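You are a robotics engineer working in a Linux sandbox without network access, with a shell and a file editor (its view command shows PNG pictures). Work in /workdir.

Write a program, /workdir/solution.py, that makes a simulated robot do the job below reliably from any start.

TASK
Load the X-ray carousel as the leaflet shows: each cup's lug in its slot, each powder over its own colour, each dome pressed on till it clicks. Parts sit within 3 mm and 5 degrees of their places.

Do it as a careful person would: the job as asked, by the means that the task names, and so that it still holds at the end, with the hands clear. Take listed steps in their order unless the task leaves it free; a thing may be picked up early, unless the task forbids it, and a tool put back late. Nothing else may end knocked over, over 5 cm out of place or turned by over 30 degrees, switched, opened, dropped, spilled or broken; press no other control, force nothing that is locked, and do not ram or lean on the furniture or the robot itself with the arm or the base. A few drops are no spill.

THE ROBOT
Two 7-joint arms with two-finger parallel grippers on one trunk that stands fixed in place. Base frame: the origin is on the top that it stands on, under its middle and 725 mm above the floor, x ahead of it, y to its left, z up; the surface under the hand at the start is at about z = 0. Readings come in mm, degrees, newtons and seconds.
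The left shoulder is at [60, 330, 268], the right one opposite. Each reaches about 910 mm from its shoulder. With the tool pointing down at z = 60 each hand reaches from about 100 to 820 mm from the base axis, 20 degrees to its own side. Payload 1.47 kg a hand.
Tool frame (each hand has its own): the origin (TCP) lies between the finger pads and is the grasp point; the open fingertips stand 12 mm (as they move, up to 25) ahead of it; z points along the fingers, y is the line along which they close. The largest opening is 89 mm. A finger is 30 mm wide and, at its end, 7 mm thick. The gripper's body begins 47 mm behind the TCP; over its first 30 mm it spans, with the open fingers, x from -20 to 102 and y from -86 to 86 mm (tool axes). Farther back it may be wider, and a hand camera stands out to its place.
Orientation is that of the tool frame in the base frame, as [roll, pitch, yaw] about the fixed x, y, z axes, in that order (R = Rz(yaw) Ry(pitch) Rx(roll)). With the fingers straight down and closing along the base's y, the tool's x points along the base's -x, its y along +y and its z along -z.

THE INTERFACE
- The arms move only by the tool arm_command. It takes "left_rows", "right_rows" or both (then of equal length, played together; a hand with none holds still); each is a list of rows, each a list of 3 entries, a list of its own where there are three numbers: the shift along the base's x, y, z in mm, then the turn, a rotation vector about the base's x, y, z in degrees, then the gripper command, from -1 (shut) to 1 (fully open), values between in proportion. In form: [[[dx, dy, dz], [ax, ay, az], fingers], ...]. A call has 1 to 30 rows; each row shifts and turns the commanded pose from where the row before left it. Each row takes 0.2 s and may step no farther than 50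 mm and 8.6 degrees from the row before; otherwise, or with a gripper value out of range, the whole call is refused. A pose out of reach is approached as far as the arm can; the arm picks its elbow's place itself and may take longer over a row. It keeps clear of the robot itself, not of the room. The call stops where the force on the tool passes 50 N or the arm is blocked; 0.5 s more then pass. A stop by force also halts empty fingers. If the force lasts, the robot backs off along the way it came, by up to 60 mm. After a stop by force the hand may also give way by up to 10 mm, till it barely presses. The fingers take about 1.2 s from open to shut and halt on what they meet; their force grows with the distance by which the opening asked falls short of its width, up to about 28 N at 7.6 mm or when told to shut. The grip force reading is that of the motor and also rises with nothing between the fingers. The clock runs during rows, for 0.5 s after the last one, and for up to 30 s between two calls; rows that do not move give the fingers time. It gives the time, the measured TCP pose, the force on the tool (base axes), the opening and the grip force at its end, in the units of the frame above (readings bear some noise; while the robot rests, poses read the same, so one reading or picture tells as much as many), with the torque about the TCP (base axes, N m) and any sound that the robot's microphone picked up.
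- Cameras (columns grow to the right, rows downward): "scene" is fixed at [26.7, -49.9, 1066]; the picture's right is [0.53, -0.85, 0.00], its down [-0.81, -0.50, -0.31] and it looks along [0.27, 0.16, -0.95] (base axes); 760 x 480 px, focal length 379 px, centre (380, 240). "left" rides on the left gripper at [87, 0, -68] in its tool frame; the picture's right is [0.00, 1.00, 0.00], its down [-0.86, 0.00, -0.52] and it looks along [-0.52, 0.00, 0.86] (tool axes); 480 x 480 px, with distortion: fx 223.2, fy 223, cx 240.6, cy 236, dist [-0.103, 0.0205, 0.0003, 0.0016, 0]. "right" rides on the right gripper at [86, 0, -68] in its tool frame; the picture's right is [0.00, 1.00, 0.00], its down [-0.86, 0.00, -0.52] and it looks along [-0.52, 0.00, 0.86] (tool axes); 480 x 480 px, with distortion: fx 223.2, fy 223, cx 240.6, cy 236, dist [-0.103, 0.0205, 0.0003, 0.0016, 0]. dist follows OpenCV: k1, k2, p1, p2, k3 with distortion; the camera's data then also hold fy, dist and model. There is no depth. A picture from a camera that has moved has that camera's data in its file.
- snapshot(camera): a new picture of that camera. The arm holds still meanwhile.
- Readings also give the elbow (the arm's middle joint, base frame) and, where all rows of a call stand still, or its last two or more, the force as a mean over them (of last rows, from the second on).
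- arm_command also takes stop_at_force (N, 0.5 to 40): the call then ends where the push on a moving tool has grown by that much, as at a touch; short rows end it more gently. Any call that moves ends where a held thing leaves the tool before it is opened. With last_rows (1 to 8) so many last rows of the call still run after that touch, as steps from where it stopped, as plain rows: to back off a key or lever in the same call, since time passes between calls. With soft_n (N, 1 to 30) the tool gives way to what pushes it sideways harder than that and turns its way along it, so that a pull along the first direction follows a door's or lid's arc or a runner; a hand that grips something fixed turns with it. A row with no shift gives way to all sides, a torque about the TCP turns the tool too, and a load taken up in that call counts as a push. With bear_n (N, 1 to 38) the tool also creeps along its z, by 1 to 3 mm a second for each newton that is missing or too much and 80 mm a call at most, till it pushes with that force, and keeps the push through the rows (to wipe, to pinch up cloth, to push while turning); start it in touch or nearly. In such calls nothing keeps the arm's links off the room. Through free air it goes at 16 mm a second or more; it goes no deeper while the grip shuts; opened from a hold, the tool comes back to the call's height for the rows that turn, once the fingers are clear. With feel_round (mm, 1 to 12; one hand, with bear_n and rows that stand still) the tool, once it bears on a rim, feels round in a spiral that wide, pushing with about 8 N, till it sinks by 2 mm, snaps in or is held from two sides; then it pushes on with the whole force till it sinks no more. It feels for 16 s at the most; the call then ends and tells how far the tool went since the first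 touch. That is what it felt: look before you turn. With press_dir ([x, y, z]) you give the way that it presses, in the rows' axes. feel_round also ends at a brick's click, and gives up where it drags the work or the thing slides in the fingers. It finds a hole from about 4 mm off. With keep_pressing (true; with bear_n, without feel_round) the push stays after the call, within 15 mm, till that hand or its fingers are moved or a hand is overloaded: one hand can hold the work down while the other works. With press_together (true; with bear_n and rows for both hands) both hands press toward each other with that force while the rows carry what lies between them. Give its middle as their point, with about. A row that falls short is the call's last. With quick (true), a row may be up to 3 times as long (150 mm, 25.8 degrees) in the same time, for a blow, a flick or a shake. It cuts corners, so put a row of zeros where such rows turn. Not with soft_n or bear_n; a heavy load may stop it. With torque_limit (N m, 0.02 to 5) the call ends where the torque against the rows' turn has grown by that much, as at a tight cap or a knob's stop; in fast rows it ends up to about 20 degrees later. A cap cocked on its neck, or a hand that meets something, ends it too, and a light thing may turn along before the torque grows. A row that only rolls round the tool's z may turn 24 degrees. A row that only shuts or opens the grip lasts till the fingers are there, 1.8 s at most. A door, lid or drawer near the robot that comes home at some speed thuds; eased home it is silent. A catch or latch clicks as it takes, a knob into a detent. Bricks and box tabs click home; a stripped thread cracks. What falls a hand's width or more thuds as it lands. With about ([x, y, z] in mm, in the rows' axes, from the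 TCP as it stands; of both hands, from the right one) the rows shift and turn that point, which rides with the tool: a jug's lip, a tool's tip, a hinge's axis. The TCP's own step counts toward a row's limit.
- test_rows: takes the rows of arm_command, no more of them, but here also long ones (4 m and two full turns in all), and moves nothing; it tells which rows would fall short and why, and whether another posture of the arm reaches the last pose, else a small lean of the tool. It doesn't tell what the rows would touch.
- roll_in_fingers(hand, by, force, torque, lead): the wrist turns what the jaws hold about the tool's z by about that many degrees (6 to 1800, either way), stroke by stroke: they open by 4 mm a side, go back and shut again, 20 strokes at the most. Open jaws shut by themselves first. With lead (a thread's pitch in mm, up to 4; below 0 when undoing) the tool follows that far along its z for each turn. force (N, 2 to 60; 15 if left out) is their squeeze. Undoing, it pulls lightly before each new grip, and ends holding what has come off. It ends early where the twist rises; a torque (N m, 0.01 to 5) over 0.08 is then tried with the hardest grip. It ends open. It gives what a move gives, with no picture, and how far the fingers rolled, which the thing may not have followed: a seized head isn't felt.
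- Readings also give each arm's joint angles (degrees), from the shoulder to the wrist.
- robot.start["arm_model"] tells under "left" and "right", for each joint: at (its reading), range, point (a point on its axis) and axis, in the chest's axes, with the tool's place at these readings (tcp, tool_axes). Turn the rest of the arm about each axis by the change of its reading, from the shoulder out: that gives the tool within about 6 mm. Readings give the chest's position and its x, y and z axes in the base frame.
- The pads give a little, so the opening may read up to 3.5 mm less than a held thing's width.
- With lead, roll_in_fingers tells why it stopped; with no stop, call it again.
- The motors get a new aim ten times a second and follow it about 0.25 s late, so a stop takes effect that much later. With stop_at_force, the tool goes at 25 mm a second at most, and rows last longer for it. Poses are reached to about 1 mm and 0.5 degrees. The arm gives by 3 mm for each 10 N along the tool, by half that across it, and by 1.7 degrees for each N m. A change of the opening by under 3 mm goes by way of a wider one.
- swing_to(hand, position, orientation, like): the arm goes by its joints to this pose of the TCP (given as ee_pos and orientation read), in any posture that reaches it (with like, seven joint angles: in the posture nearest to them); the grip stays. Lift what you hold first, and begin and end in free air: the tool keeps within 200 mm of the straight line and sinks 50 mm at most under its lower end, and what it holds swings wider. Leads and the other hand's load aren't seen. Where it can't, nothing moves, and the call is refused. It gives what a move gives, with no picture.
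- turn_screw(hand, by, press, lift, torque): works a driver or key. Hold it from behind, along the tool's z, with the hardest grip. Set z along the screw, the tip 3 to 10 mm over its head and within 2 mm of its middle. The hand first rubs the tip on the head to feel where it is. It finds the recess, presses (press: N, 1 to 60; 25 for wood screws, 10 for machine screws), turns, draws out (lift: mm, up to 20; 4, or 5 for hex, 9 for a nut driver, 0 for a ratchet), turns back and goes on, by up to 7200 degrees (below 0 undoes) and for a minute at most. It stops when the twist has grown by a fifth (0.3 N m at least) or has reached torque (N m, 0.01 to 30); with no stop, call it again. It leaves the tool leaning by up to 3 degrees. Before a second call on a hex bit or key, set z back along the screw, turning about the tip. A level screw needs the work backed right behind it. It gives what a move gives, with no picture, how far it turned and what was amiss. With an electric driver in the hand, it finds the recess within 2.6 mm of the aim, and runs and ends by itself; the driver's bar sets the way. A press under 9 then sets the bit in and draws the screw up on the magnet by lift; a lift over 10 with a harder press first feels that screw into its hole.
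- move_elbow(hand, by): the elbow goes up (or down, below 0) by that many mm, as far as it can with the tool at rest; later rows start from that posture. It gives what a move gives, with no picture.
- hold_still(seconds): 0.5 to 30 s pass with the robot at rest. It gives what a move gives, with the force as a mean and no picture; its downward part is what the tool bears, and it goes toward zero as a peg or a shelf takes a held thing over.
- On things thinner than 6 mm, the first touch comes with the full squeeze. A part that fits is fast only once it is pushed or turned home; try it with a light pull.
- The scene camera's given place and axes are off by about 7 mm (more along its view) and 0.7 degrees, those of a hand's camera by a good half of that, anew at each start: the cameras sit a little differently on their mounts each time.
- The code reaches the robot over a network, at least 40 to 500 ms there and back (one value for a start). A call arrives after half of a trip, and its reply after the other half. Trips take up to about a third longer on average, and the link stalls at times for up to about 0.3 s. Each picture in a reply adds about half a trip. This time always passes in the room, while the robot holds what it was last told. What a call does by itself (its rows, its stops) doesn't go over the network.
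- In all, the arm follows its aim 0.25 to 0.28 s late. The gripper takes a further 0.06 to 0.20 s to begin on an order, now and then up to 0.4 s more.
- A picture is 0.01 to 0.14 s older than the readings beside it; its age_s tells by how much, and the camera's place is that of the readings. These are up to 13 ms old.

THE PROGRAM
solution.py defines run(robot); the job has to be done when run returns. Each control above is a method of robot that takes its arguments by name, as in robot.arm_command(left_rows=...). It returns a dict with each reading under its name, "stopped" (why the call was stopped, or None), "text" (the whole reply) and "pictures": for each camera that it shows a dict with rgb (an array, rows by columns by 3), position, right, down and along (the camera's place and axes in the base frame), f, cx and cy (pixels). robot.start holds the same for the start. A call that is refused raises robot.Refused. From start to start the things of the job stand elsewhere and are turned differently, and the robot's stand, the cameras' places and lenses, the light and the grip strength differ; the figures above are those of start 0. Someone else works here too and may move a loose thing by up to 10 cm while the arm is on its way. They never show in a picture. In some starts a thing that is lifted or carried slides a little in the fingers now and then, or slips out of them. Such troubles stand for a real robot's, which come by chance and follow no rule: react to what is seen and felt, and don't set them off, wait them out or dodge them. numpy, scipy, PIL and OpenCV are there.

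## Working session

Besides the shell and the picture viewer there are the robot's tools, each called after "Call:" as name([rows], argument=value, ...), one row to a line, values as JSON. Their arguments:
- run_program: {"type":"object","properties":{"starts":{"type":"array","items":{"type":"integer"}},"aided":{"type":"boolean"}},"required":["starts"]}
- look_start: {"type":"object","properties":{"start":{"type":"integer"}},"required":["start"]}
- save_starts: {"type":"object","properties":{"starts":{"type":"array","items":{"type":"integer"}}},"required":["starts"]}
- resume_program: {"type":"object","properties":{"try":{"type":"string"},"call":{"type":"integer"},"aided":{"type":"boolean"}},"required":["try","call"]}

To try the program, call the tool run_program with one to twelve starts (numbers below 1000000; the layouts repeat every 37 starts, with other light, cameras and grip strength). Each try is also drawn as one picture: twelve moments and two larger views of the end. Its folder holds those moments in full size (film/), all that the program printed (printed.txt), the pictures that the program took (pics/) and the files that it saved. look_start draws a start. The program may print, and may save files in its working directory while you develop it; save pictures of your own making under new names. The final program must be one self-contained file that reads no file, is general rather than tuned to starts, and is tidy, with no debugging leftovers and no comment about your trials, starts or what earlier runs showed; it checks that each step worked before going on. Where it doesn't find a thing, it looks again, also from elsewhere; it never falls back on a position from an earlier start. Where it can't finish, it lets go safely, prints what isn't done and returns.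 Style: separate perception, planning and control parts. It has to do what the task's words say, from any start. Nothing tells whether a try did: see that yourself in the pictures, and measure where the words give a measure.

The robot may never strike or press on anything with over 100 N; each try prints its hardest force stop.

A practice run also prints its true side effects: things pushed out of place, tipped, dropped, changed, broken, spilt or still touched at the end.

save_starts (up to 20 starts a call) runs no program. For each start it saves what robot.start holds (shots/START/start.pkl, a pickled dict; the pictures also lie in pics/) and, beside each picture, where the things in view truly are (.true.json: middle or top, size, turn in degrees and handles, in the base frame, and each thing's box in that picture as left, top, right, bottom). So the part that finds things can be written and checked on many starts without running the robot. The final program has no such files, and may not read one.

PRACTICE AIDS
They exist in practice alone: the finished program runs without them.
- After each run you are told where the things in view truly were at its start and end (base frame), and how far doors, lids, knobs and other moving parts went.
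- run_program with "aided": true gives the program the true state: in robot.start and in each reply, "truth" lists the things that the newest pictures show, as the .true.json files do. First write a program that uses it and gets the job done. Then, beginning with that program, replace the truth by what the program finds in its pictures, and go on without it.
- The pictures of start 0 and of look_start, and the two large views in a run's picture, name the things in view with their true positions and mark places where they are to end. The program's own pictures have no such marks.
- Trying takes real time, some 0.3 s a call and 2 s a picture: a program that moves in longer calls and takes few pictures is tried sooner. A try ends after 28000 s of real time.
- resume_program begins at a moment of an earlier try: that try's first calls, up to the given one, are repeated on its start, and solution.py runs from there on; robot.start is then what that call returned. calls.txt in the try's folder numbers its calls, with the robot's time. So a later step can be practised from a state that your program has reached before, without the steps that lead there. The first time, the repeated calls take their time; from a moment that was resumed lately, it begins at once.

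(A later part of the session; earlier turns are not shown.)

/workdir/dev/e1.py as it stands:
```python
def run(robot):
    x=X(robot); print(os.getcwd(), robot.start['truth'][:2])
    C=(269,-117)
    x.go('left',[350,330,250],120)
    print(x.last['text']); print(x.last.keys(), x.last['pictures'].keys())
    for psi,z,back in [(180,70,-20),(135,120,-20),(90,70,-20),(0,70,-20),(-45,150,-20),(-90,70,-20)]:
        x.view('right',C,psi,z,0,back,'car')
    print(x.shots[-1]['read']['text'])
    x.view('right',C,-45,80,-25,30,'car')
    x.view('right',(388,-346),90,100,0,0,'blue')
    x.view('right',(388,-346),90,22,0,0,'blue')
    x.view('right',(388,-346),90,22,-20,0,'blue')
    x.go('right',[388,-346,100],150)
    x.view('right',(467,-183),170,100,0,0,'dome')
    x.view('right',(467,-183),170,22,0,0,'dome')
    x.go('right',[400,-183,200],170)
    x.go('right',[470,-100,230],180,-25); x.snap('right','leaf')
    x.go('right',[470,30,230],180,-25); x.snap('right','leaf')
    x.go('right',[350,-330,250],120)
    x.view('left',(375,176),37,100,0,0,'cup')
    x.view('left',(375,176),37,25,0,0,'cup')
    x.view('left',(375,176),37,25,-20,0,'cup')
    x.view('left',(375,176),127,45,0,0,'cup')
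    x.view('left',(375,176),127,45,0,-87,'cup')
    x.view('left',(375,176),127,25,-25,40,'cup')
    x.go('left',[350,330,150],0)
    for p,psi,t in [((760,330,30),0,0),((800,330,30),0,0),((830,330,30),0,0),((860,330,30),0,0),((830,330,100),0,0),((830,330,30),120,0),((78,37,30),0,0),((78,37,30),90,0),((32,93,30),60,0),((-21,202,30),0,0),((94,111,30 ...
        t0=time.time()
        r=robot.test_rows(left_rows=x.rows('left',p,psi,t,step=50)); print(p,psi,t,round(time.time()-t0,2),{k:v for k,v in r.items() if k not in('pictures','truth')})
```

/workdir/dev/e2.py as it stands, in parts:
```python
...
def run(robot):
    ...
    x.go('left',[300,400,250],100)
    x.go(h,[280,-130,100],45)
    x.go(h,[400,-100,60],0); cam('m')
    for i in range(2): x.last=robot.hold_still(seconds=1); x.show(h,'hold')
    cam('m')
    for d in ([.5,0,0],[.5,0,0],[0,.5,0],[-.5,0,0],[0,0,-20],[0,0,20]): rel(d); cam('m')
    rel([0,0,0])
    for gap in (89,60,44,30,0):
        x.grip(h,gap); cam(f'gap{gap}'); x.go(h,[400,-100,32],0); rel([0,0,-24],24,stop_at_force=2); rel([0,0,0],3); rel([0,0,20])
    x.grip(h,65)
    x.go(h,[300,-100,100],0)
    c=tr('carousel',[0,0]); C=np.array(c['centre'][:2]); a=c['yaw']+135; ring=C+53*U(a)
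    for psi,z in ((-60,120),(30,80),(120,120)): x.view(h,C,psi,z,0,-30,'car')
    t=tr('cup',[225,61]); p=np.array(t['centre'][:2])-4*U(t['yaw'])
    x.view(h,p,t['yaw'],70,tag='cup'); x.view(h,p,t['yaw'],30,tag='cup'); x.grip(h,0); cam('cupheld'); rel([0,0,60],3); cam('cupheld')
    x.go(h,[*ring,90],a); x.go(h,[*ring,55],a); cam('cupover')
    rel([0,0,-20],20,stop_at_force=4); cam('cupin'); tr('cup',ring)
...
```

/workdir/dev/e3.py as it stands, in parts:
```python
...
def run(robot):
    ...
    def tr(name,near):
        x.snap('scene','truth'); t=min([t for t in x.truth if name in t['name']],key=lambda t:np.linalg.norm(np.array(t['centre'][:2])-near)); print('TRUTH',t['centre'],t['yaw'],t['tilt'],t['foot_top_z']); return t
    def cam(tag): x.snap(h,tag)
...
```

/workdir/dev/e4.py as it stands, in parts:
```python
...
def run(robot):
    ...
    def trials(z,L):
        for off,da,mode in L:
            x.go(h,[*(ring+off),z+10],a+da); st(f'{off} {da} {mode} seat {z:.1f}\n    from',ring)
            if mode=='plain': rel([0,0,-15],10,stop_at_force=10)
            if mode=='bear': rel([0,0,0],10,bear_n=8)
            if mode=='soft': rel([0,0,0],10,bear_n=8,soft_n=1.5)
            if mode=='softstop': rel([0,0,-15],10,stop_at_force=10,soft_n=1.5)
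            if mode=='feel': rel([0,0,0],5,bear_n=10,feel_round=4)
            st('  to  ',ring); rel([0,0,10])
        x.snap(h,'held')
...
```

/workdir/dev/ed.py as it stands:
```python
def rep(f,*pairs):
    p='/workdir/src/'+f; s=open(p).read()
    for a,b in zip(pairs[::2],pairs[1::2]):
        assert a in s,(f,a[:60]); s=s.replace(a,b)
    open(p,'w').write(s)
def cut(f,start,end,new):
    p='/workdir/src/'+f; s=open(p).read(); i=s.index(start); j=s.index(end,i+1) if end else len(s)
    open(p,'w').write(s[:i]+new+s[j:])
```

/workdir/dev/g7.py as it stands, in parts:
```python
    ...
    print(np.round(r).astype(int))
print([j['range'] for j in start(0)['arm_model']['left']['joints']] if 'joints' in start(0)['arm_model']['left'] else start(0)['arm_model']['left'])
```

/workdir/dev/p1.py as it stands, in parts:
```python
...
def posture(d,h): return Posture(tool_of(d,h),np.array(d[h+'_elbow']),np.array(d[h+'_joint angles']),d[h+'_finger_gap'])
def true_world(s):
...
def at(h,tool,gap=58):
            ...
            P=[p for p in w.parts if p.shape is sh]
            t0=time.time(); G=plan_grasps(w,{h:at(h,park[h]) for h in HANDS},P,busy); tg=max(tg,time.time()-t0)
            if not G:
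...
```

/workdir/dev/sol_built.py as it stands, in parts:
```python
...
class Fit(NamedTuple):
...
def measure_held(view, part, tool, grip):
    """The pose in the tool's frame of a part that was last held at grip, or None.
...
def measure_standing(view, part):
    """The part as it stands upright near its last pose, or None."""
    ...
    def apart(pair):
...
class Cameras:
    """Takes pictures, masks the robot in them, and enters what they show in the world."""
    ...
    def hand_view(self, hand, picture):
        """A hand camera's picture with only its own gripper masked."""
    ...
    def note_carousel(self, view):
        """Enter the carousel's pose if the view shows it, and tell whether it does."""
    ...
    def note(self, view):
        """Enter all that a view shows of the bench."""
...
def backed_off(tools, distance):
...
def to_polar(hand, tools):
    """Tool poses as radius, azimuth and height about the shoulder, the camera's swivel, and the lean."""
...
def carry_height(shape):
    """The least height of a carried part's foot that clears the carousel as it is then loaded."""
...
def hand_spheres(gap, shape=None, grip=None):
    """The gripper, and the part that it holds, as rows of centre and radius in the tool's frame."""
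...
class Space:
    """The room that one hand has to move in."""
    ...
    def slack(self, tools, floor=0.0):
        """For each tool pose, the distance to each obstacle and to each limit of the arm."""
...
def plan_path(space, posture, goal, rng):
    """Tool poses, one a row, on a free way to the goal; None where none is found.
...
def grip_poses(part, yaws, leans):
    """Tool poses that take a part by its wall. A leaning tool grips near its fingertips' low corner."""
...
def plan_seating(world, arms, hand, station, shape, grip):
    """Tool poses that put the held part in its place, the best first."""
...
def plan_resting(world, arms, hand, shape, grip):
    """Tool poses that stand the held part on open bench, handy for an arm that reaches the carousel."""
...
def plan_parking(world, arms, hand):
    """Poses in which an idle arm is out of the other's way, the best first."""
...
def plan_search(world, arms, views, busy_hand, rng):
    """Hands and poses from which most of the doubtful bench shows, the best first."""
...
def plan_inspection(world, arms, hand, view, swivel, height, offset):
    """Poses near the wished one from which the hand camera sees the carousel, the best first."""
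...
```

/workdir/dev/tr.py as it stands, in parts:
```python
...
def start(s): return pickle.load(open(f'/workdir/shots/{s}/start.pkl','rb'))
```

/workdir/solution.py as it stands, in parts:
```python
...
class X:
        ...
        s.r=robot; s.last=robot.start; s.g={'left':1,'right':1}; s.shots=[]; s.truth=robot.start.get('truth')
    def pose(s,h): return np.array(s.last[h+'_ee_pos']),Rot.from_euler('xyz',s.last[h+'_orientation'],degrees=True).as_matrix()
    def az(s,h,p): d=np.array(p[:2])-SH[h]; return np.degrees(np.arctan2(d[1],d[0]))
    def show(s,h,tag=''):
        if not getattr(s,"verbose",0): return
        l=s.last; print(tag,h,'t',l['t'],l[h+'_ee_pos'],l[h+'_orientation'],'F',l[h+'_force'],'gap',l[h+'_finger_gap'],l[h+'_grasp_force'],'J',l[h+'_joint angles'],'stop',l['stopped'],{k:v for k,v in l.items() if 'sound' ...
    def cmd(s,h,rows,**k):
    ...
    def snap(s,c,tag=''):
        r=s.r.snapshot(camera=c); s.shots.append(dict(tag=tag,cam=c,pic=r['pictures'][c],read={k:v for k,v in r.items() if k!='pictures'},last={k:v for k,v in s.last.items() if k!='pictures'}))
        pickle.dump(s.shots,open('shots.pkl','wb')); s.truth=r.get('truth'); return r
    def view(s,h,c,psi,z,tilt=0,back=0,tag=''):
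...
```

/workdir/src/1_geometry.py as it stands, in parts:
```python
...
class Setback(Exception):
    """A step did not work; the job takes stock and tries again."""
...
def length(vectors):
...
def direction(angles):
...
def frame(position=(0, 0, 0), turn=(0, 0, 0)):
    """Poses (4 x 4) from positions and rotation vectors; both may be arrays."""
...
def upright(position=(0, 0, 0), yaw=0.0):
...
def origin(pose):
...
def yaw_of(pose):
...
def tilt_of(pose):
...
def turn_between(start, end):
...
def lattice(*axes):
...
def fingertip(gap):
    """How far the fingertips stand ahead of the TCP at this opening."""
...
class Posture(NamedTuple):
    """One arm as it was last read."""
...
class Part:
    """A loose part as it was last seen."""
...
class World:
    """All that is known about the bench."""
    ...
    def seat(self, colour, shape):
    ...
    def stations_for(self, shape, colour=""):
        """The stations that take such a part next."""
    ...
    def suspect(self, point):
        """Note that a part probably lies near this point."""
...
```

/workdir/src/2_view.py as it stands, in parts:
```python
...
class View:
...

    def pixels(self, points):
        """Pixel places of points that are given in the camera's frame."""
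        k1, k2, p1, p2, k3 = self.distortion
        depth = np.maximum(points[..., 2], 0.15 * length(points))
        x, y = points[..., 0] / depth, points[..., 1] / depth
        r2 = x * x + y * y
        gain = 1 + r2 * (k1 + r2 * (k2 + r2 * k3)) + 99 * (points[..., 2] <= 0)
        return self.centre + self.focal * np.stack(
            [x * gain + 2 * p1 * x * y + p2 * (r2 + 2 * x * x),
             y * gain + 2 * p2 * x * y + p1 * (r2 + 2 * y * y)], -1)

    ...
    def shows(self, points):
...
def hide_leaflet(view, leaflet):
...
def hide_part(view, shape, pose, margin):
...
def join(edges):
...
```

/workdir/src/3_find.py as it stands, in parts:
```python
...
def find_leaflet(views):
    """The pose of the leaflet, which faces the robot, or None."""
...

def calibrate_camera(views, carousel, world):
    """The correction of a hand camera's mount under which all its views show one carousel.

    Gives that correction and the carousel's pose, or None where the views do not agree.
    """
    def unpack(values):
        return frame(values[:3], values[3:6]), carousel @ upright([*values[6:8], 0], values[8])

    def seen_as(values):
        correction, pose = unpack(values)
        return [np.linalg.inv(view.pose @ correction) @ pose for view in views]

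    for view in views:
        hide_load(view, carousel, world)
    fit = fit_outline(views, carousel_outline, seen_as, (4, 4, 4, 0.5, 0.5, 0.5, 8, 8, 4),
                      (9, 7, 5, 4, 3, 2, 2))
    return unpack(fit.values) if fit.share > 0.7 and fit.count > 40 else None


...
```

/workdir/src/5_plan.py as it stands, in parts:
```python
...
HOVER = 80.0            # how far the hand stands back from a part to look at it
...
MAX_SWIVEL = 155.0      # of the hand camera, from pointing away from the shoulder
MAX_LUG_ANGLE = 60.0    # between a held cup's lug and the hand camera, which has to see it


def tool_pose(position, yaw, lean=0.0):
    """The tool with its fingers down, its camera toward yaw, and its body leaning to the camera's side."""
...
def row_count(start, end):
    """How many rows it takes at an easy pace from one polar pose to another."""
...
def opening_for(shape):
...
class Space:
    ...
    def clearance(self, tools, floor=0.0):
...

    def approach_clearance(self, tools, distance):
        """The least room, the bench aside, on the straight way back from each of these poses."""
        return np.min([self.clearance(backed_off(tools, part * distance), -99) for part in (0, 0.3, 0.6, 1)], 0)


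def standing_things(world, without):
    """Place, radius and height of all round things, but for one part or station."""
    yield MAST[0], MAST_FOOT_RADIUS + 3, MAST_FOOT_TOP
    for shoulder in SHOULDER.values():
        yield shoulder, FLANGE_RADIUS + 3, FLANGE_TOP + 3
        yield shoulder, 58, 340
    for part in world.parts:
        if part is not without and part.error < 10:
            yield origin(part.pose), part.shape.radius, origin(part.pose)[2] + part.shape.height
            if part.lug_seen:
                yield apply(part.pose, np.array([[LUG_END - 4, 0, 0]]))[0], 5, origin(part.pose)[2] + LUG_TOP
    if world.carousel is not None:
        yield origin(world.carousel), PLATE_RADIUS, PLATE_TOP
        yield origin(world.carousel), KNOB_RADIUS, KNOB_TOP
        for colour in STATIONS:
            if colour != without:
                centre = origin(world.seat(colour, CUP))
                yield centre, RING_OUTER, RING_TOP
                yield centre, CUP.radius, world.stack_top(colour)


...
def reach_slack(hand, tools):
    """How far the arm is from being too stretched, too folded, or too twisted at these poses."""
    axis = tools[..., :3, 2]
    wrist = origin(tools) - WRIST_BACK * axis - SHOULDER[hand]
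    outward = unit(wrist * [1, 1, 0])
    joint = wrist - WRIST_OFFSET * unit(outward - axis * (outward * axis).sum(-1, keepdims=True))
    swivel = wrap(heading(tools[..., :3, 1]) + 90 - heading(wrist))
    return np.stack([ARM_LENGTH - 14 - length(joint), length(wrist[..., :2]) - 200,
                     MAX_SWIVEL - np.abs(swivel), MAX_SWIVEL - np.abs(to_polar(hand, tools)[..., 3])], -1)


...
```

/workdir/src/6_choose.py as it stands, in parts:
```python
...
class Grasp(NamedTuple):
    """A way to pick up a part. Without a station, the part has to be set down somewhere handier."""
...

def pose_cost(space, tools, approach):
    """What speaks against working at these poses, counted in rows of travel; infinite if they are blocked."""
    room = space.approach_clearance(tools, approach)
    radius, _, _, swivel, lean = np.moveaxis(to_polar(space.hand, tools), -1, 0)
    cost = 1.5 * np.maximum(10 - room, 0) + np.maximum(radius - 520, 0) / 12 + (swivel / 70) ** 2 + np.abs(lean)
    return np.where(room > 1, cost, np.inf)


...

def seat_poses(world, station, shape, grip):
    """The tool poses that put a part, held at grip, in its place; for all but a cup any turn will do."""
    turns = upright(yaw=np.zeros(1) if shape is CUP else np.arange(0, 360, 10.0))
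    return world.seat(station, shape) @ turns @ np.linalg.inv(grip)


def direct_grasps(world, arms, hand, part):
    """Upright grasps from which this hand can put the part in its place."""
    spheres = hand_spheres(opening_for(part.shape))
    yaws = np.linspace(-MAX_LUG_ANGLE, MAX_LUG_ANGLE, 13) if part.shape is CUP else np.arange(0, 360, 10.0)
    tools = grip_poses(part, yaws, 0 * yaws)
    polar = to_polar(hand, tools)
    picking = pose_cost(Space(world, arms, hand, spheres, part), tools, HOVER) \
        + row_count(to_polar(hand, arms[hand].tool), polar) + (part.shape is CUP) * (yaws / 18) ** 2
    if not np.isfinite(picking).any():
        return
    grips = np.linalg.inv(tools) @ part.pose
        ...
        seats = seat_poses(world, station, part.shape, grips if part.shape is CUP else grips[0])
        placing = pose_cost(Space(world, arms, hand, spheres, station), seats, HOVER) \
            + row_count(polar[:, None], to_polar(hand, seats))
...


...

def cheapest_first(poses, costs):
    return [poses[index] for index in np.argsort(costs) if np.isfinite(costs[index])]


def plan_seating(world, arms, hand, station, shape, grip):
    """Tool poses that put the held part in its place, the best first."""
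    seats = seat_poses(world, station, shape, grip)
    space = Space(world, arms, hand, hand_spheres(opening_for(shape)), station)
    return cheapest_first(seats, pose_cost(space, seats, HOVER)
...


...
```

```bash
cd /workdir/dev; cat > p2.py <<'EOF'
from p1 import *
for s in (2,9,20,23,24,26,27,30):
    d=start(s); w=true_world(s); arms={h:posture(d,h) for h in HANDS}
    for h in HANDS: arms[h]=at(h,plan_parking(w,arms,h)[0])
    for c in STATIONS:
      o=f'{s} {c}'
      for h in HANDS:
        sp=Space(w,arms,h,hand_spheres(58),c); yaws=np.arange(-60,61,30.); T=grip_poses(Part(CUP,w.seat(c,CUP)),yaws,0*yaws)
        sl=np.min([sp.slack(backed_off(T,k*80),-99) for k in(0,.3,.6,1)],0); K=sl.shape[1]
        names=['floor']+[f'post{p[2]:.0f}' for p in sp.posts]+'sheet plate wall box mast up fore wrist cam far near sw sw'.split()
        o+=f" | {h[0]} r{to_polar(h,T)[0,0]:.0f} "+' '.join(f'{names[k.argmin()]}:{k.min():.0f}' for k in sl)
      print(o)
EOF
python3 p2.py
```

```text
2 red | l r518 post11:4 post88:10 post88:10 post88:10 post11:4 | r r368 post11:4 post88:10 post88:10 post88:10 post11:4
2 blue | l r450 post11:4 post88:10 post88:10 post88:10 sw:-14 | r r408 post11:4 post88:10 post88:10 post88:10 post11:4
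2 yellow | l r422 post11:4 sw:-23 sw:3 post88:10 post11:4 | r r351 post11:4 post88:10 post88:10 post88:10 sw:4
2 green | l r494 post11:4 post88:10 post88:10 post88:10 post11:4 | r r304 post11:4 sw:-6 sw:-14 post88:10 post11:4
9 red | l r554 sw:-18 post88:10 post88:10 post88:10 post11:4 | r r218 post11:4 post88:10 post88:10 sw:-12 sw:-8
9 blue | l r624 post11:4 post88:10 post88:10 post88:10 post11:4 | r r233 sw:-19 post88:10 post88:10 post88:10 post11:4
9 yellow | l r603 post11:4 post88:10 post88:10 post88:10 post11:4 | r r304 post11:4 post88:10 post88:10 post88:10 post11:4
9 green | l r530 post11:4 post88:10 sw:6 sw:-24 sw:4 | r r293 post11:4 post88:10 post88:10 post88:10 post11:4
20 red | l r348 post11:4 post88:10 post88:10 post88:10 post11:4 | r r383 sw:-13 post88:10 post88:10 post88:10 post11:4
20 blue | l r281 post11:4 post88:10 post88:10 post88:10 sw:-10 | r r451 post11:4 post88:10 post88:10 post88:10 post11:4
20 yellow | l r252 post11:4 sw:-25 sw:5 post88:10 post11:4 | r r428 post11:4 post88:10 plate:5 post88:10 post11:4
20 green | l r325 plate:-21 plate:-25 plate:-4 plate:-16 plate:-15 | r r355 plate:-21 plate:-25 plate:-4 sw:-24 plate:-15
23 red | l r556 post11:4 post88:10 post88:10 post88:10 post11:4 | r r241 post11:4 post88:10 post88:10 post88:10 post11:4
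23 blue | l r492 post11:4 post88:10 post88:10 post88:10 sw:-6 | r r298 post11:4 post88:10 post88:10 post88:10 post11:4
23 yellow | l r454 post11:4 sw:-14 sw:-6 post88:10 post11:4 | r r263 post11:4 post88:10 post88:10 post88:10 post11:4
23 green | l r523 post11:4 post88:10 post88:10 post88:10 post11:4 | r r195 near:-5 near:-5 sw:-10 sw:-10 near:-5
24 red | l r270 post11:4 post88:10 post88:10 post88:10 post11:4 | r r602 sw:-16 post88:10 post88:10 post88:10 post11:4
24 blue | l r249 post11:4 post88:10 post88:10 post88:10 post11:4 | r r671 post11:4 post88:10 post88:10 post88:10 post11:4
24 yellow | l r175 near:-25 near:-25 near:-25 near:-25 near:-25 | r r648 post11:4 post88:10 post88:10 up:-10 post11:4
24 green | l r204 sw:-7 near:4 near:4 near:4 near:4 | r r576 post11:4 post88:10 sw:3 sw:-23 post11:4
26 red | l r585 sw:-8 sw:-12 post88:10 up:8 up:-18 | r r163 near:-37 near:-37 near:-37 near:-37 near:-37
26 blue | l r660 up:-26 up:-20 up:3 up:-2 up:-1 | r r150 near:-50 near:-50 near:-50 near:-50 near:-50
26 yellow | l r667 post11:4 post88:10 post88:10 post88:10 post11:4 | r r225 post11:4 post88:10 post88:10 post88:10 post11:4
26 green | l r593 post11:4 post88:10 post88:10 sw:-0 sw:-20 | r r234 post11:4 post88:10 post88:10 post88:10 post11:4
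27 red | l r652 post11:4 sw:8 sw:-22 sw:2 post11:4 | r r205 post11:4 near:5 near:5 near:5 sw:1
27 blue | l r704 far:-1 up:-17 up:-6 far:-1 far:-1 | r r166 near:-34 near:-34 near:-34 near:-34 near:-34
27 yellow | l r758 far:-54 far:-54 far:-54 far:-54 far:-54 | r r237 post11:4 post88:10 post88:10 post88:10 post11:4
27 green | l r709 far:-6 far:-6 far:-6 far:-6 far:-6 | r r266 post11:4 post88:10 post88:10 post88:10 post11:4
30 red | l r186 near:-14 near:-14 near:-14 near:-14 sw:-17 | r r632 post11:4 post88:10 post88:10 post88:10 up:-0
30 blue | l r171 near:-29 near:-29 near:-29 near:-29 near:-29 | r r565 up:-9 up:-8 post88:10 post88:10 sw:-13
30 yellow | l r246 post11:4 post88:10 post88:10 post88:10 post11:4 | r r535 post11:4 sw:-21 sw:1 post88:10 post11:4
30 green | l r257 post11:4 post88:10 post88:10 post88:10 post11:4 | r r606 post11:4 post88:10 post88:10 post88:10 post11:4
```

```bash
cd /workdir/dev; python3 - <<'EOF'
from ed import *
cut('6_choose.py','def direct_grasps','def cheapest_first','''def hand_grasps(world, arms, hand, shape, parts):
    """The grasps by which one hand can lift these parts, each with every station that it can then serve."""
    yaws, leans = lattice(np.arange(-180, 180, 10), np.arange(-36, 37, 6)).T
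    holds, spheres = grip_poses(shape, yaws, leans), hand_spheres(opening_for(shape))
    lug_angles = np.abs(yaws) * (shape is CUP)
    seatable = (np.abs(leans) <= MAX_SEATING_LEAN) & (lug_angles <= MAX_LUG_ANGLE)
    same_grip = np.eye(seatable.sum()) if shape is CUP else leans[seatable, None] == leans[seatable]
    seatings = {}
    for station in world.stations_for(shape):
        seats = world.seat(station, shape) @ holds[seatable]
        cost = pose_cost(Space(world, arms, hand, spheres, station), seats) + (lug_angles[seatable] / 18) ** 2
        seatings[station] = to_polar(hand, seats), np.where(same_grip, cost, np.inf)
    for part in parts:
        tools = part.pose @ holds
        polar = to_polar(hand, tools)
        picking = pose_cost(Space(world, arms, hand, spheres, part), tools) \\
            + row_count(to_polar(hand, arms[hand].tool), polar)
        yield from (Grasp(cost + RELAY_COST, hand, part, tool, "") for cost, tool in zip(picking, tools))
        for station in world.stations_for(shape, part.colour):
            seats, seating = seatings[station]
            costs = picking[seatable] + (seating + row_count(polar[seatable, None], seats)).min(1)
            yield from (Grasp(cost, hand, part, tool, station) for cost, tool in zip(costs, tools[seatable]))


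def plan_grasps(world, arms, shape, parts, busy_hand):
    """The possible grasps of these parts, the best first. Changing hands and doubtful parts cost extra."""
    def rank(grasp):
        return grasp.cost + 30 * (grasp.hand != busy_hand) + 150 * max(0.45 - grasp.part.score, 0) \\
            + 60 * grasp.part.failures

    grasps = [grasp for hand in HANDS for grasp in hand_grasps(world, arms, hand, shape, parts)]
    return sorted((grasp for grasp in grasps if np.isfinite(grasp.cost)), key=rank)


''')
cut('6_choose.py','def pose_cost','def seat_poses','''def pose_cost(space, tools):
    """What speaks against working at these poses, counted in rows of travel; infinite if they are blocked."""
    room = reach_slack(space.hand, tools).min(-1)
    reached = room > 1
    room[reached] = np.min([space.clearance(backed_off(tools[reached], share * HOVER), floor=-99)
                            for share in (0, 0.3, 0.6, 1)], 0)
    radius, _, _, swivel, lean = to_polar(space.hand, tools).T
    cost = 2 * np.maximum(10 - room, 0) + np.maximum(radius - 520, 0) / 12 + (swivel / 70) ** 2 + 1.5 * np.abs(lean)
    return np.where(room > 1, cost, np.inf)


def grip_poses(shape, yaws, leans):
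    """Tool poses, in a part's frame, that take it by its wall. A leaning tool grips near its tips' low corner."""
    off_centre = np.clip(leans / 2, -7, 7)
    lowest = np.where((np.abs(leans) <= MAX_SEATING_LEAN) | (shape is CUP), shape.free, DOME.free)
    height = lowest + (FINGER_HALF_WIDTH - np.abs(off_centre)) * np.abs(np.sin(np.radians(leans)))
    to_tcp = np.stack(np.broadcast_arrays(-off_centre, 0, -fingertip(2 * shape.radius)), -1)
    return tool_pose(np.multiply.outer(height, UP), yaws, leans) @ frame(to_tcp)


''')
cut('6_choose.py','def seat_poses','def hand_grasps','')
rep('6_choose.py','seats, HOVER)','seats)','tools, HOVER)','tools)','''    seats = seat_poses(world, station, shape, grip)
''','''    turns = upright(yaw=np.zeros(1) if shape is CUP else np.arange(0, 360, 10.0))
    seats = world.seat(station, shape) @ turns @ np.linalg.inv(grip)
''')
cut('5_plan.py','    def approach_clearance','def standing_things','\n')
rep('5_plan.py','which has to see it\n','which has to see it\nMAX_SEATING_LEAN = 24.0\nRELAY_COST = 120.0      # of setting a part down on the way, in rows of travel\n','[..., :2]) - 200','[..., :2]) - 196')
EOF
sed -i 's/for h in HANDS},P,busy)/for h in HANDS},sh,P,busy)/; s/o+=. .+h\[0\]+go/o+=" "+h[0]+(f"{to_polar(h,g.tool)[4]:.0f}" if g.station and abs(to_polar(h,g.tool)[4])>1 else "")+go/' p1.py
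python3 -c "import ld"; (OMP_NUM_THREADS=1 python3 p1.py 0 18 >/tmp/a & sleep 2; OMP_NUM_THREADS=1 python3 p1.py 18 37 >/tmp/b; wait); cat /tmp/a /tmp/b
```

```text
0 60 -20 l l l6 l l r r r r l l 0.1 1.3
1 60 -20 l l l l[c[64,221]24] l l l l l l l l r 0.1 1.3
2 20 -60 l l6 r-6 l-18 r r r6 r24 r r l l 0.1 1.2
3 40 -50 l l l l-24 r r r r[p[118,-400]30] r r l l l6 0.1 1.3
4 -10 -60 l l r-12 r r r r r r r r 0.1 1.0
5 60 -10 l l l l18 l l l l l l l l 0.1 1.4
6 60 -10 l l l l l l6 l24 l24 l l l l12 0.2 1.2
7 -10 -60 l l l r r r r r r r r 0.1 1.2
8 20 -60 l l l l[c[102,62]6] l l r r r6 r r r r 0.1 1.4
9 -10 -60 l l l l18 r r r r r r l l18 2.2 1.5
10 60 -20 l l l l[c[135,426]24] l l l l l l l l r 0.1 1.7
11 60 -20 l l l-6 l24 l l l l l l r r18 0.2 1.6
12 -10 -60 l l r r r r r r r r r-6 r6 0.1 1.3
13 60 0 l l l l l l l l l l l l 0.1 1.6
14 60 -20 l l l l-6 l l l r r l l l12 0.1 1.8
15 60 -20 l l l l l l l l l l l6 l 0.2 1.5
16 60 20 l l l l24 l l r-6 r l l 0.1 1.3
17 60 -20 l l l l18 l r r r18 r r l l-12 0.2 1.5
18 60 10 l l l l[c[817,337]18] l l l r r6 r r-6 l l-12 0.1 1.4
19 60 -20 l l l l l l l r r r l 0.1 1.3
20 50 -40 l l l l-12 l l l l12 l l r r 0.1 1.2
21 50 -40 l l l l6 l l l l-6 l l r r6 0.1 1.3
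22 60 10 l l l l l r r r r r6 l l-18 0.1 1.3
23 40 -50 l l l12 r-18 r r r-6 r6 r r l l 0.1 1.2
24 60 -10 l l l l-24!PATH l l l r r r l l12 4.6 1.4
25 60 -10 l l l l l l l l l l18 l24 0.1 1.5
26 10 -60 l l l l-12 r r r12 r12 r r l l 0.4 1.2
27 0 -60 l l-6 l-6 r r r12 r24 r r r l-6 0.1 1.4
28 50 -40!PATH l l6 l l l l r r r r r l 4.8 1.4
29 60 -10 l l l r r r r r18 r r l l 0.1 1.4
30 60 10 l l l-6 l24 l l6 r-6 r r l l6 0.2 1.1
31 10 -60 l l l l18 l l r r r r l l12 0.1 1.5
32 60 10 l l l r r r r12 r18 r l l l24 0.1 1.5
33 60 -30 l l l l l l l l l l6 l6 r 0.2 1.7
34 60 -10 l l l l12 l l l l12 l l r l18 0.1 1.6
35 30 -60 l l l l l l r r18 r r l l18 0.3 1.4
36 60 -30 l l l-18!PATH l l r6 r18 r r l l 4.6 2.0
```

```bash
cd /workdir; cat > src/7_control.py <<'EOF'
# ======================================================================================
# Control
# ======================================================================================

SEATED = 1.3        # a part that stops within this height of its seat is home
PRESS_FORCES = (8, 16, 26, 34)


def raised(pose, height):
    return frame(height * UP) @ pose


class Arms:
    """The arms' last readings, and the moves that they make."""

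    def __init__(self, robot):
        self.robot, self.reading = robot, robot.start
        self.openings = dict.fromkeys(HANDS, FULL_GAP)
        self.heard = ""

    def __getitem__(self, hand):
        position, angles, elbow, joints, gap = (np.array(self.reading[f"{hand}_{name}"], float) for name in (
            "ee_pos", "orientation", "elbow", "joint angles", "finger_gap"))
        turn = Rotation.from_euler("xyz", angles, degrees=True).as_rotvec(degrees=True)
        return Posture(frame(position, turn), elbow, joints, float(gap))

    def rows(self, hand, poses):
        fingers = 2 * self.openings[hand] / FULL_GAP - 1
        return [[(origin(end) - origin(start)).tolist(), turn_between(start, end).tolist(), fingers]
                for start, end in zip([self[hand].tool, *poses], poses)]

    def line(self, hand, goal, step):
        """Poses on the straight way to the goal, at most step apart."""
        start = self[hand].tool
        shift, turn = origin(goal) - origin(start), turn_between(start, goal)
        shares = np.linspace(0, 1, int(max(length(shift) / step, length(turn) / 6)) + 2)[1:, None]
        return frame(origin(start) + shares * shift, shares * turn) @ frame(-origin(start)) @ start

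    def can_follow(self, hand, poses):
        some = poses[::-(len(poses) // 30 + 1)][::-1]
        try:
            return "fall short" not in self.robot.test_rows(**{f"{hand}_rows": self.rows(hand, some)})["text"]
        except self.robot.Refused:
            return False

    def play(self, hand, poses, **manner):
        """Go through the poses; gives the reason if the arm stops short, else None."""
        rows = self.rows(hand, poses)
        for first in range(0, len(rows), 30):
            self.reading = self.robot.arm_command(**{f"{hand}_rows": rows[first:first + 30]}, **manner)
            self.heard += str(self.reading.get("heard") or "")
            if self.reading["stopped"]:
                return self.reading["stopped"]
        return None

    def follow(self, hand, poses, **manner):
        """Go through the poses, and make sure of having arrived."""
        stopped = self.play(hand, [*poses, poses[-1]], **manner)
        if stopped or length(origin(self[hand].tool) - origin(poses[-1])) > 8:
            raise Setback(f"the {hand} hand fell short ({stopped})")

    def settle(self, hand, goal, tolerance):
        """Correct the pose until it reads within the tolerance, or as near as a few tries get it."""
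        for _ in range(4):
            if length(origin(self[hand].tool) - origin(goal)) > tolerance:
                self.follow(hand, self.line(hand, goal, 10))

    def set_opening(self, hand, opening):
        if opening != self.openings[hand]:
            self.openings[hand] = opening
            self.play(hand, [self[hand].tool] * 2)

    def holds(self, hand, shape):
        return self.openings[hand] == 0 and abs(self[hand].gap - 2 * shape.radius) < 3.5

    def height_over(self, hand, goal):
        return (origin(self[hand].tool) - origin(goal))[2]

    def touch_down(self, hand, goal):
        """Lower the held part gently until it bears; gives how far over the goal that is."""
        self.play(hand, self.line(hand, raised(goal, -1.0), 1.2), stop_at_force=3)
        return self.height_over(hand, goal)

    def bear_down(self, hand, force, rows, **manner):
        self.play(hand, [self[hand].tool] * rows, bear_n=force, press_dir=[0, 0, -1], **manner)

    def press_home(self, hand):
        """Press ever harder until a click is heard; tells whether it was."""
        for force in PRESS_FORCES:
            if not self.clicked():
                self.bear_down(hand, force, 5)
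        return self.clicked()

    def clicked(self):
        return "snap" in self.heard or "click" in self.heard

    def untwist(self, hand):
        """Bring the arm back to its plain elbow-up posture. The tool has to be in open air."""
        side = np.sign(SHOULDER[hand][1])
        _, azimuth, _, swivel, _ = to_polar(hand, self[hand].tool)
        try:
            self.reading = self.robot.swing_to(
                hand=hand, position=self.reading[f"{hand}_ee_pos"], orientation=self.reading[f"{hand}_orientation"],
                like=[float(angle) for angle in (-side * azimuth, -15, 0, 130, 0, 60, side * swivel)])
        except self.robot.Refused as refusal:
            raise Setback(f"the {hand} arm cannot be untwisted ({refusal})") from refusal


EOF
cat > src/8_job.py <<'EOF'
# ======================================================================================
# The job
# ======================================================================================

MAX_SETBACKS = 24       # for each kind of part
MAX_SEARCHES = 14       # looks in a row that bring no part to light


class Job:
    """Loads the carousel part by part, checking each step and taking stock after a setback."""

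    def __init__(self, robot):
        self.robot, self.world, self.arms = robot, World(), Arms(robot)
        self.cameras = Cameras(robot, self.arms, self.world)
        self.rng = np.random.default_rng(0)
        self.hand = None        # the hand at work; the other is parked
        self.parked = set()
        self.held, self.grip = None, None

    # ---- Getting about ----

    def travel(self, goals, then=lambda goal: goal):
        """Take the hand to the first goal that has a free way and from which the arm can go on to then(goal)."""
        hand, arms = self.hand, self.arms
        load = (self.held.shape, self.grip) if self.held else ()
        space = Space(self.world, arms, hand, hand_spheres(arms[hand].gap, *load))
        for index in spread_out(len(goals)):
            path = plan_path(space, arms[hand], goals[index], self.rng)
            if path is not None and arms.can_follow(hand, [*path, then(goals[index])]):
                self.parked.discard(hand)
                arms.follow(hand, path)
                return index
        raise Setback(f"the {hand} hand has no free way")

    def park(self):
        if self.hand not in self.parked:
            self.travel(plan_parking(self.world, self.arms, self.hand))
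            if abs(self.arms[self.hand].joints[2]) > 60:
                self.arms.untwist(self.hand)
            self.parked.add(self.hand)

    def take_turn(self, hand):
        """Give the bench to this hand."""
        self.hand = OTHER[hand]
        self.park()
        self.hand = hand

    # ---- Looking ----

    def look(self, camera=None):
        view = self.cameras.view(camera or self.hand)
        self.cameras.note(view)
        return view

    def survey(self):
        """Find the leaflet, which tells how the bench lies, and then all that shows from the start."""
        pictures = self.robot.start["pictures"]
        for _ in range(3):
            views = [self.cameras.view(camera, pictures.get(camera)) for camera in (*HANDS, "scene")]
            self.world.leaflet, pictures = find_leaflet(views), {}
            if self.world.leaflet is not None:
                for view in views:
                    hide_leaflet(view, self.world.leaflet)
                    self.cameras.note(view)
                return
        raise Setback("the leaflet is not to be seen")

    def search(self):
        """Look once more, from where most of the doubtful bench shows."""
        views = {hand: self.cameras.hand_view(hand, self.robot.start["pictures"][hand]) for hand in HANDS}
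        options = plan_search(self.world, self.arms, views, self.hand, self.rng)
        if options:
            self.take_turn(options[0][0])
            self.travel([tool for hand, tool in options if hand == self.hand])
            self.look()
        self.look("scene")

    def inspect(self, swivel, height, offset=np.zeros(3)):
        """A view of the carousel from above."""
        blank = self.cameras.hand_view(self.hand, self.robot.start["pictures"][self.hand])
        self.travel(plan_inspection(self.world, self.arms, self.hand, blank, swivel, height, offset))
        return self.cameras.view(self.hand)

    def calibrate(self):
        """Find how the hand's camera sits, from three views of the carousel."""
        hand, world = self.hand, self.world
        self.arms.set_opening(hand, FULL_GAP)
        _, azimuth, _, swivel, _ = to_polar(hand, self.arms[hand].tool)
        views = []
        for side, height in zip(np.copysign(1, swivel) * np.array([1, 0, -1]), (130, 90, 110)):
            views.append(self.inspect(115 * side, height, 30 * direction(azimuth + 115 * side)))
            self.cameras.note(copy(views[-1]))
        result = calibrate_camera(views, world.carousel, world)
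        if result is None:
            self.look("scene")
            raise Setback("the views of the carousel do not agree")
        self.cameras.mounts[hand], world.carousel = self.cameras.mounts[hand] @ result[0], result[1]
        self.cameras.calibrated.add(hand)

    # ---- Handling one part ----

    def wanted(self, shape):
        return [part for part in self.world.parts if part.shape is shape and self.world.stations_for(shape, part.colour)]

    def grasps(self, shape, parts):
        """Grasps of these parts, judged as if the idle arm were parked already."""
        return plan_grasps(self.world, self.arms, shape, parts, self.hand)

    def hover(self, grasps):
        """Go to stand over the part, ready for the best of these grasps that the hand can reach."""
        grasps = [grasp for grasp in grasps if grasp.hand == self.hand]
        return grasps[self.travel([backed_off(grasp.tool, HOVER) for grasp in grasps],
                                  lambda goal: backed_off(goal, -HOVER))]

    def reach_for(self, hand, part):
        """Bring the hand over the part and look closely; gives the grasp to take."""
        self.take_turn(hand)
        if hand not in self.cameras.calibrated:
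            self.calibrate()
        self.arms.openings[hand] = opening_for(part.shape)
        measured = False
        for _ in range(5):
            if part not in self.world.parts:
                raise Setback(f"a {part} is not where it was seen")
            grasp = self.hover(self.grasps(part.shape, [part]))
            if measured:
                return grasp
            before = part.pose
            self.look()
            measured = part.pose is not before and part.error < 2 and (part.lug_seen or part.shape is not CUP
                                                                       or not grasp.station)
        raise Setback(f"a {part} cannot be measured")

    def pick(self, grasp):
        hand, part, arms = self.hand, grasp.part, self.arms
        arms.follow(hand, arms.line(hand, backed_off(grasp.tool, 30), 25))
        arms.follow(hand, arms.line(hand, grasp.tool, 5), stop_at_force=8)
        arms.settle(hand, grasp.tool, 0.9)
        arms.set_opening(hand, 0)
        gripped = arms.holds(hand, part.shape) and measure_standing(self.cameras.view(hand), part)
        if not gripped:
            raise Setback(f"the {hand} hand did not get hold of the {part}")
        self.world.parts.remove(part)
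        self.held, self.grip = part, np.linalg.inv(arms[hand].tool) @ gripped.pose
        self.lift()

    def lift(self):
        """Draw the hand back along its axis until it, and what it holds, is over all that stands around."""
        tool = self.arms[self.hand].tool
        wanted = carry_height(self.held.shape) - origin(tool @ self.grip)[2] if self.held else 105 - origin(tool)[2]
        if wanted > 2:
            self.arms.follow(self.hand, self.arms.line(self.hand, backed_off(tool, wanted / -tool[2, 2]), 20))

    def check_load(self):
        """Measure how the part now sits in the fingers; gives the view, with the part masked."""
        view, tool = self.cameras.view(self.hand), self.arms[self.hand].tool
        if not self.arms.holds(self.hand, self.held.shape):
            raise Setback(f"the {self.held} slipped out")
        grip = measure_held(view, self.held, tool, self.grip)
        if grip is None:
            raise Setback(f"the {self.held} does not sit well in the fingers")
        self.grip = grip
        hide_part(view, self.held.shape, tool @ grip, 2)
        return view

    def carry(self, plan):
        """Carry the part over the best of the planned places; gives that one."""
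        tools = plan()
        if not tools:
            raise Setback(f"there is no room to put the {self.held} down")
        height = carry_height(self.held.shape) - origin(tools[0] @ self.grip)[2]
        return tools[self.travel([raised(tool, height) for tool in tools], lambda goal: raised(goal, -height))]

    def let_go(self):
        self.arms.set_opening(self.hand, opening_for(self.held.shape) - 4)
        self.held = None
        self.lift()

    def rest(self):
        """Stand the held part on open bench."""
        def plan():
            return plan_resting(self.world, self.arms, self.hand, part.shape, self.grip)

        part = self.held
        self.carry(plan)
        self.cameras.note(self.check_load())
        goal = self.carry(plan)
        self.arms.follow(self.hand, self.arms.line(self.hand, raised(goal, 6), 5), stop_at_force=5)
        self.arms.touch_down(self.hand, raised(goal, -3))
        pose = self.arms[self.hand].tool @ self.grip
        part.pose, part.error = upright(origin(pose) * [1, 1, 0], yaw_of(pose)), 5.0
        self.world.parts.append(part)
        self.let_go()

    def seat(self, station):
        """Put the held part in its place at a station, and press it on if it is a dome."""
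        def plan():
            return plan_seating(world, arms, hand, station, part.shape, self.grip)

        hand, part, arms, world = self.hand, self.held, self.arms, self.world
        for attempt in range(4):
            self.carry(plan)
            expected = world.carousel
            if not self.cameras.note_carousel(self.check_load()):
                if not self.cameras.note_carousel(self.cameras.view("scene")):
                    raise Setback("the carousel is not where it was")
            elif length(origin(world.carousel) - origin(expected)) < 10:
                if self.insert(station, feel=attempt > 1):
                    world.loaded[station] += 1
                    self.let_go()
                    self.look()
                    return
                self.lift()
        raise Setback(f"the {part} does not go into its place")

    def insert(self, station, feel):
        hand, shape, arms = self.hand, self.held.shape, self.arms
        seat = self.world.seat(station, shape)
        if shape is not CUP:
            seat = upright(origin(seat), yaw_of(arms[hand].tool @ self.grip))
        goal = seat @ np.linalg.inv(self.grip)
        entry = raised(goal, shape.depth + 2)
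        arms.follow(hand, arms.line(hand, entry, 5), stop_at_force=6)
        arms.settle(hand, entry, 0.45)
        arms.heard = ""
        height = arms.touch_down(hand, goal)
        if height > SEATED and feel:
            arms.bear_down(hand, 8, 3, feel_round=4)
        if shape is DOME:
            return arms.height_over(hand, goal) < 4 and arms.press_home(hand)
        return arms.height_over(hand, goal) < SEATED

    # ---- The whole ----

    def recover(self):
        """After a setback: set down what is held, or note where it fell, and get the hand clear."""
        hand, arms = self.hand, self.arms
        if self.held and arms.holds(hand, self.held.shape):
            self.lift()
            self.rest()
        elif hand:
            if self.held:
                self.world.suspect(origin(arms[hand].tool))
            if arms.openings[hand] == 0:
                arms.set_opening(hand, opening_for(CUP))
            self.held = None
            self.lift()
            self.look()

    def load_next(self, shape):
        for _ in range(MAX_SEARCHES):
            grasps = self.world.carousel is not None and self.grasps(shape, self.wanted(shape))
            if grasps:
                break
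            self.search()
        else:
            return False
        grasps[0].part.failures += 1
        grasp = self.reach_for(grasps[0].hand, grasps[0].part)
        self.pick(grasp)
        grasp.part.failures -= 1
        if grasp.station:
            self.seat(grasp.station)
        else:
            self.rest()
        return True

    def load_all(self, shape):
        troubled = False
        for _ in range(MAX_SETBACKS):
            try:
                if troubled:
                    self.recover()
                    troubled = False
                if not self.world.stations_for(shape) or not self.load_next(shape):
                    return
            except Setback as setback:
                print(f"Setback: {setback}.")
                troubled = True


def spread_out(count):
    """A few of the indices below count: the first ones, and then ever fewer."""
    return [index for index in (0, 1, 2, 4, 7, 12, 20, 33, 54, 88) if index < count]


def run(robot):
    job = Job(robot)
    job.survey()
    for shape in STACK:
        job.load_all(shape)
    job.park()
    print(job.world.loaded)
EOF
cd dev; python3 - <<'EOF'
from ed import *
rep('2_view.py','''    def pixels(self, points):''','''    def __copy__(self):
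        twin = object.__new__(View)
        vars(twin).update(vars(self), clear=self.clear.copy())
        return twin

    def pixels(self, points):''')
EOF
cat > hooks.py <<'EOF'


# ---------------- development hooks (not part of the final program) ----------------
import pickle as _pk, time as _tm, traceback as _tb
np.set_printoptions(suppress=True, precision=1, linewidth=220)
_LOG = open('log.txt', 'w'); _REC = []
def _log(*a): print(*a, file=_LOG, flush=True)
class _Spy:
    def __init__(s, r): s.r = r; s.start = r.start; s.Refused = r.Refused; s.n = 0; s.last = r.start; s.truth = None
    def __getattr__(s, name):
        f = getattr(s.r, name)
        def g(**k):
            s.n += 1; r = f(**k)
            if name == 'snapshot':
                s.truth = r.get('truth'); j = s.job
                _REC.append(dict(n=s.n, cam=k['camera'], pic=r['pictures'][k['camera']], read={'truth': s.truth}, last={a: b for a, b in s.last.items() if a not in ('pictures', 'arm_model')},
                    tag=[f.name for f in _tb.extract_stack() if f.name in vars(Job)], mount=j.cameras.mounts.get(k['camera']), cal=k['camera'] in j.cameras.calibrated, grip=j.grip, held=j.held and (j.held.shape.name, j.held.colour),
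                    loaded=dict(j.world.loaded), carousel=j.world.carousel, leaflet=j.world.leaflet))
                _log(f'   #{s.n} snap {len(_REC)-1} {k["camera"]}')
            elif name == 'test_rows':
                if 'every row' not in r['text']: _log(f'   #{s.n} TEST', r['text'][:330].replace('\n', ' '))
            else:
                h = k.get('hand') or ('left' if 'left_rows' in k else 'right'); s.last = r
                _log(f'   #{s.n} t{r["t"]} {name[:5]} {h[0]} n{len(k.get(h+"_rows", []))}', {a: b for a, b in k.items() if a in ('stop_at_force', 'bear_n', 'feel_round', 'soft_n')} or '', np.array(r[h+'_ee_pos']), np.array(r[h+'_orientation']), 'F', np.array(r[h+'_force']), 'gap', r[h+'_finger_gap'],
                     'J', np.round(r[h+'_joint angles']).astype(int), ('STOP ' + r['stopped'][:90]) if r['stopped'] else '', ('HEARD ' + str(r['heard'])) if r.get('heard') else '')
            return r
        return g
def _p(T): return f'{origin(T)} yaw {yaw_of(T):.1f} tilt {min(tilt_of(T),180-tilt_of(T)):.1f}'
def _g(T): return f'{np.round(origin(T),2).tolist()} pitch {np.degrees(np.arcsin(T[0,2])):.1f} spin {yaw_of(T):.1f}'
def _true(spy, T):
    if not spy.truth: return ''
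    t = min([t for t in spy.truth if 'sample' in t['name'] and 'carou' not in t['name']] or spy.truth, key=lambda t: length(np.array(t['centre']) - origin(T) - [0, 0, 10]))
    c = np.array([*t['centre'][:2], t['foot_top_z'][0]]) - (4 * direction(t['yaw']) if 'cup' in t['name'] else 0)
    return f"| TRUE {t['name']} err {origin(T)-c} yaw {t['yaw']} tilt {t['tilt']}"
def _wrap(cls, name, pre=None, post=None):
    f = getattr(cls, name)
    def g(self, *a, **k):
        if pre: _log(name, pre(self, *a, **k))
        try: r = f(self, *a, **k)
        except Setback as e:
            if not hasattr(e, 'seen'): _log('SETBACK in', name, e); e.seen = 1
            raise
        if post: _log(' ', name, '->', post(self, r, *a, **k))
        return r
    setattr(cls, name, g)
def _parts(w): return ' '.join(f"{str(p)[0]}{p.shape.name[0] if p.colour else ''}{origin(p.pose)[:2 if p.pose[2,3]<1 else 3].round().astype(int).tolist()}e{p.error:.0f}s{p.score*10:.0f}{'L'*p.lug_seen}".replace(' ', '') for p in w.parts)
_wrap(Job, 'survey', None, lambda j, r: _p(j.world.leaflet) + _parts(j.world))
_wrap(Job, 'search', lambda j: '', lambda j, r: _parts(j.world))
_wrap(Job, 'calibrate', lambda j: j.hand, lambda j, r: f'{origin(j.cameras.mounts[j.hand])} {_p(j.world.carousel)}')
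_wrap(Job, 'reach_for', lambda j, h, p: f'=========== {h} {p} {_p(p.pose)} real {_tm.time()-_T0:.0f} | {_parts(j.world)}', lambda j, g, h, p: f'{g.station or "RELAY"} cost {g.cost:.0f} {_p(p.pose)} tool {to_polar(h, g.tool)} {_true(j.robot, p.pose)}')
_wrap(Job, 'pick', None, lambda j, r, g: _g(j.grip))
_wrap(Job, 'check_load', None, lambda j, r: _g(j.grip) + _true(j.robot, j.arms[j.hand].tool @ j.grip))
_wrap(Job, 'insert', lambda j, s, *a, **k: f'{s} {a} {k} carousel {_p(j.world.carousel)}', lambda j, r, *a, **k: r)
_wrap(Arms, 'touch_down', lambda a, h, g: f'off {origin(a[h].tool)-origin(g)}', lambda a, r, h, g: f'off {origin(a[h].tool)-origin(g)}')
for _n in ('recover', 'rest', 'park'): _wrap(Job, _n, lambda j, *a: j.hand)
for _n in ('seat', 'travel', 'load_next'): _wrap(Job, _n)
_run = run
def run(robot):
    global _T0
    _T0 = _tm.time(); spy = _Spy(robot); init = Job.__init__
    def hook(self, r): init(self, r); spy.job = self
    Job.__init__ = hook
    try: _run(spy)
    finally: _pk.dump(_REC, open('shots.pkl', 'wb')); _log('END real', _tm.time() - _T0)
EOF
cat > mk.sh <<'EOF'
#!/bin/bash
cd /workdir; cat src/[1-8]_*.py > solution.py; [ "$1" = final ] || cat dev/hooks.py $1 >> solution.py; python3 -m py_compile solution.py; wc -l solution.py
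EOF
chmod +x mk.sh; ./mk.sh
```

```text
1685 solution.py
```

Call:
run_program(starts=[13], aided=true)

```text
start 13: the program ran to its end; ended at 524 s after 317 calls; force stops 0; side effects: xrd cup3 is still touched; picture: runs/010_start13/film.png
truly, at the start (base frame, mm): sample carousel middle [234.0, 124.0, 19.0], turned 76.0 degrees; sample cup middle [247.0, 407.0, 11.0], turned -91.0 degrees; blue powder sample middle [318.0, 266.0, 7.0], turned -116.0 degrees; sample cup middle [417.0, 788.0, 11.0], turned 177.0 degrees; red powder sample middle [484.0, 86.0, 7.0], turned 5.0 degrees; sample cup middle [435.0, 650.0, 11.0], turned 91.0 degrees; green powder sample middle [426.0, 104.0, 7.0], turned -102.0 degrees; sample cup middle [352.0, 574.0, 11.0], turned -30.0 degrees; yellow powder sample middle [316.0, -24.0, 7.0], turned 8.0 degrees; sample dome middle [100.0, 559.0, 12.0], turned 92.0 degrees; sample dome middle [330.0, 485.0, 12.0], turned -93.0 degrees; sample dome middle [149.0, -42.0, 12.0], turned 110.0 degrees; sample dome middle [228.0, -107.0, 12.0], turned 118.0 degrees; leaflet middle [629.0, 319.0, 133.0], turned -86.0 degrees
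truly, at the end (base frame, mm): sample carousel middle [234.0, 124.0, 19.0], turned 76.0 degrees; sample cup middle [246.0, 407.0, 11.0], turned -91.0 degrees; blue powder sample middle [318.0, 266.0, 7.0], turned -116.0 degrees; red powder sample middle [484.0, 86.0, 7.0], turned 5.0 degrees; sample cup middle [435.0, 650.0, 11.0], turned 91.0 degrees; green powder sample middle [426.0, 104.0, 7.0], turned -102.0 degrees; sample cup middle [221.0, 604.0, 279.0], turned -40.0 degrees; yellow powder sample middle [316.0, -24.0, 7.0], turned 8.0 degrees; sample dome middle [100.0, 559.0, 12.0], turned 92.0 degrees; sample dome middle [330.0, 485.0, 12.0], turned -93.0 degrees; sample dome middle [149.0, -42.0, 12.0], turned 110.0 degrees; sample dome middle [228.0, -107.0, 12.0], turned 118.0 degrees
Setback: the left hand did not get hold of the cup.
Setback: the left hand did not get hold of the cup.
Setback: the left hand did not get hold of the cup.
Setback: the left hand did not get hold of the cup.
Setback: the left hand did not get hold of the cup.
Setback: the left hand did not get hold of the cup.
Setback: the left hand did not get hold of the cup.
Setback: the left hand did not get hold of the cup.
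Setback: the left hand did not get hold of the cup.
Setback: the left hand did not get hold of the cup.
Setback: the left hand did not get hold of the cup.
Setback: the left hand did not get hold of the cup.
Setback: the left hand did not get hold of the cup.
Setback: the left hand did not get hold of the cup.
Setback: the left hand did not get hold of the cup.
Setback: the left hand did not get hold of the cup.
Setback: the left hand did not get hold of the cup.
Setback: the left hand did not get hold of the cup.
Setback: the left hand did not get hold of the cup.
Setback: the left hand did not get hold of the cup.
Setback: the left hand did not get hold of the cup.
Setback: the left hand did not get hold of the cup.
Setback: the left hand did not get hold of the cup.
Setback: the left hand did not get hold of the cup.
{'red': 0, 'blue': 0, 'yellow': 0, 'green': 0}
```

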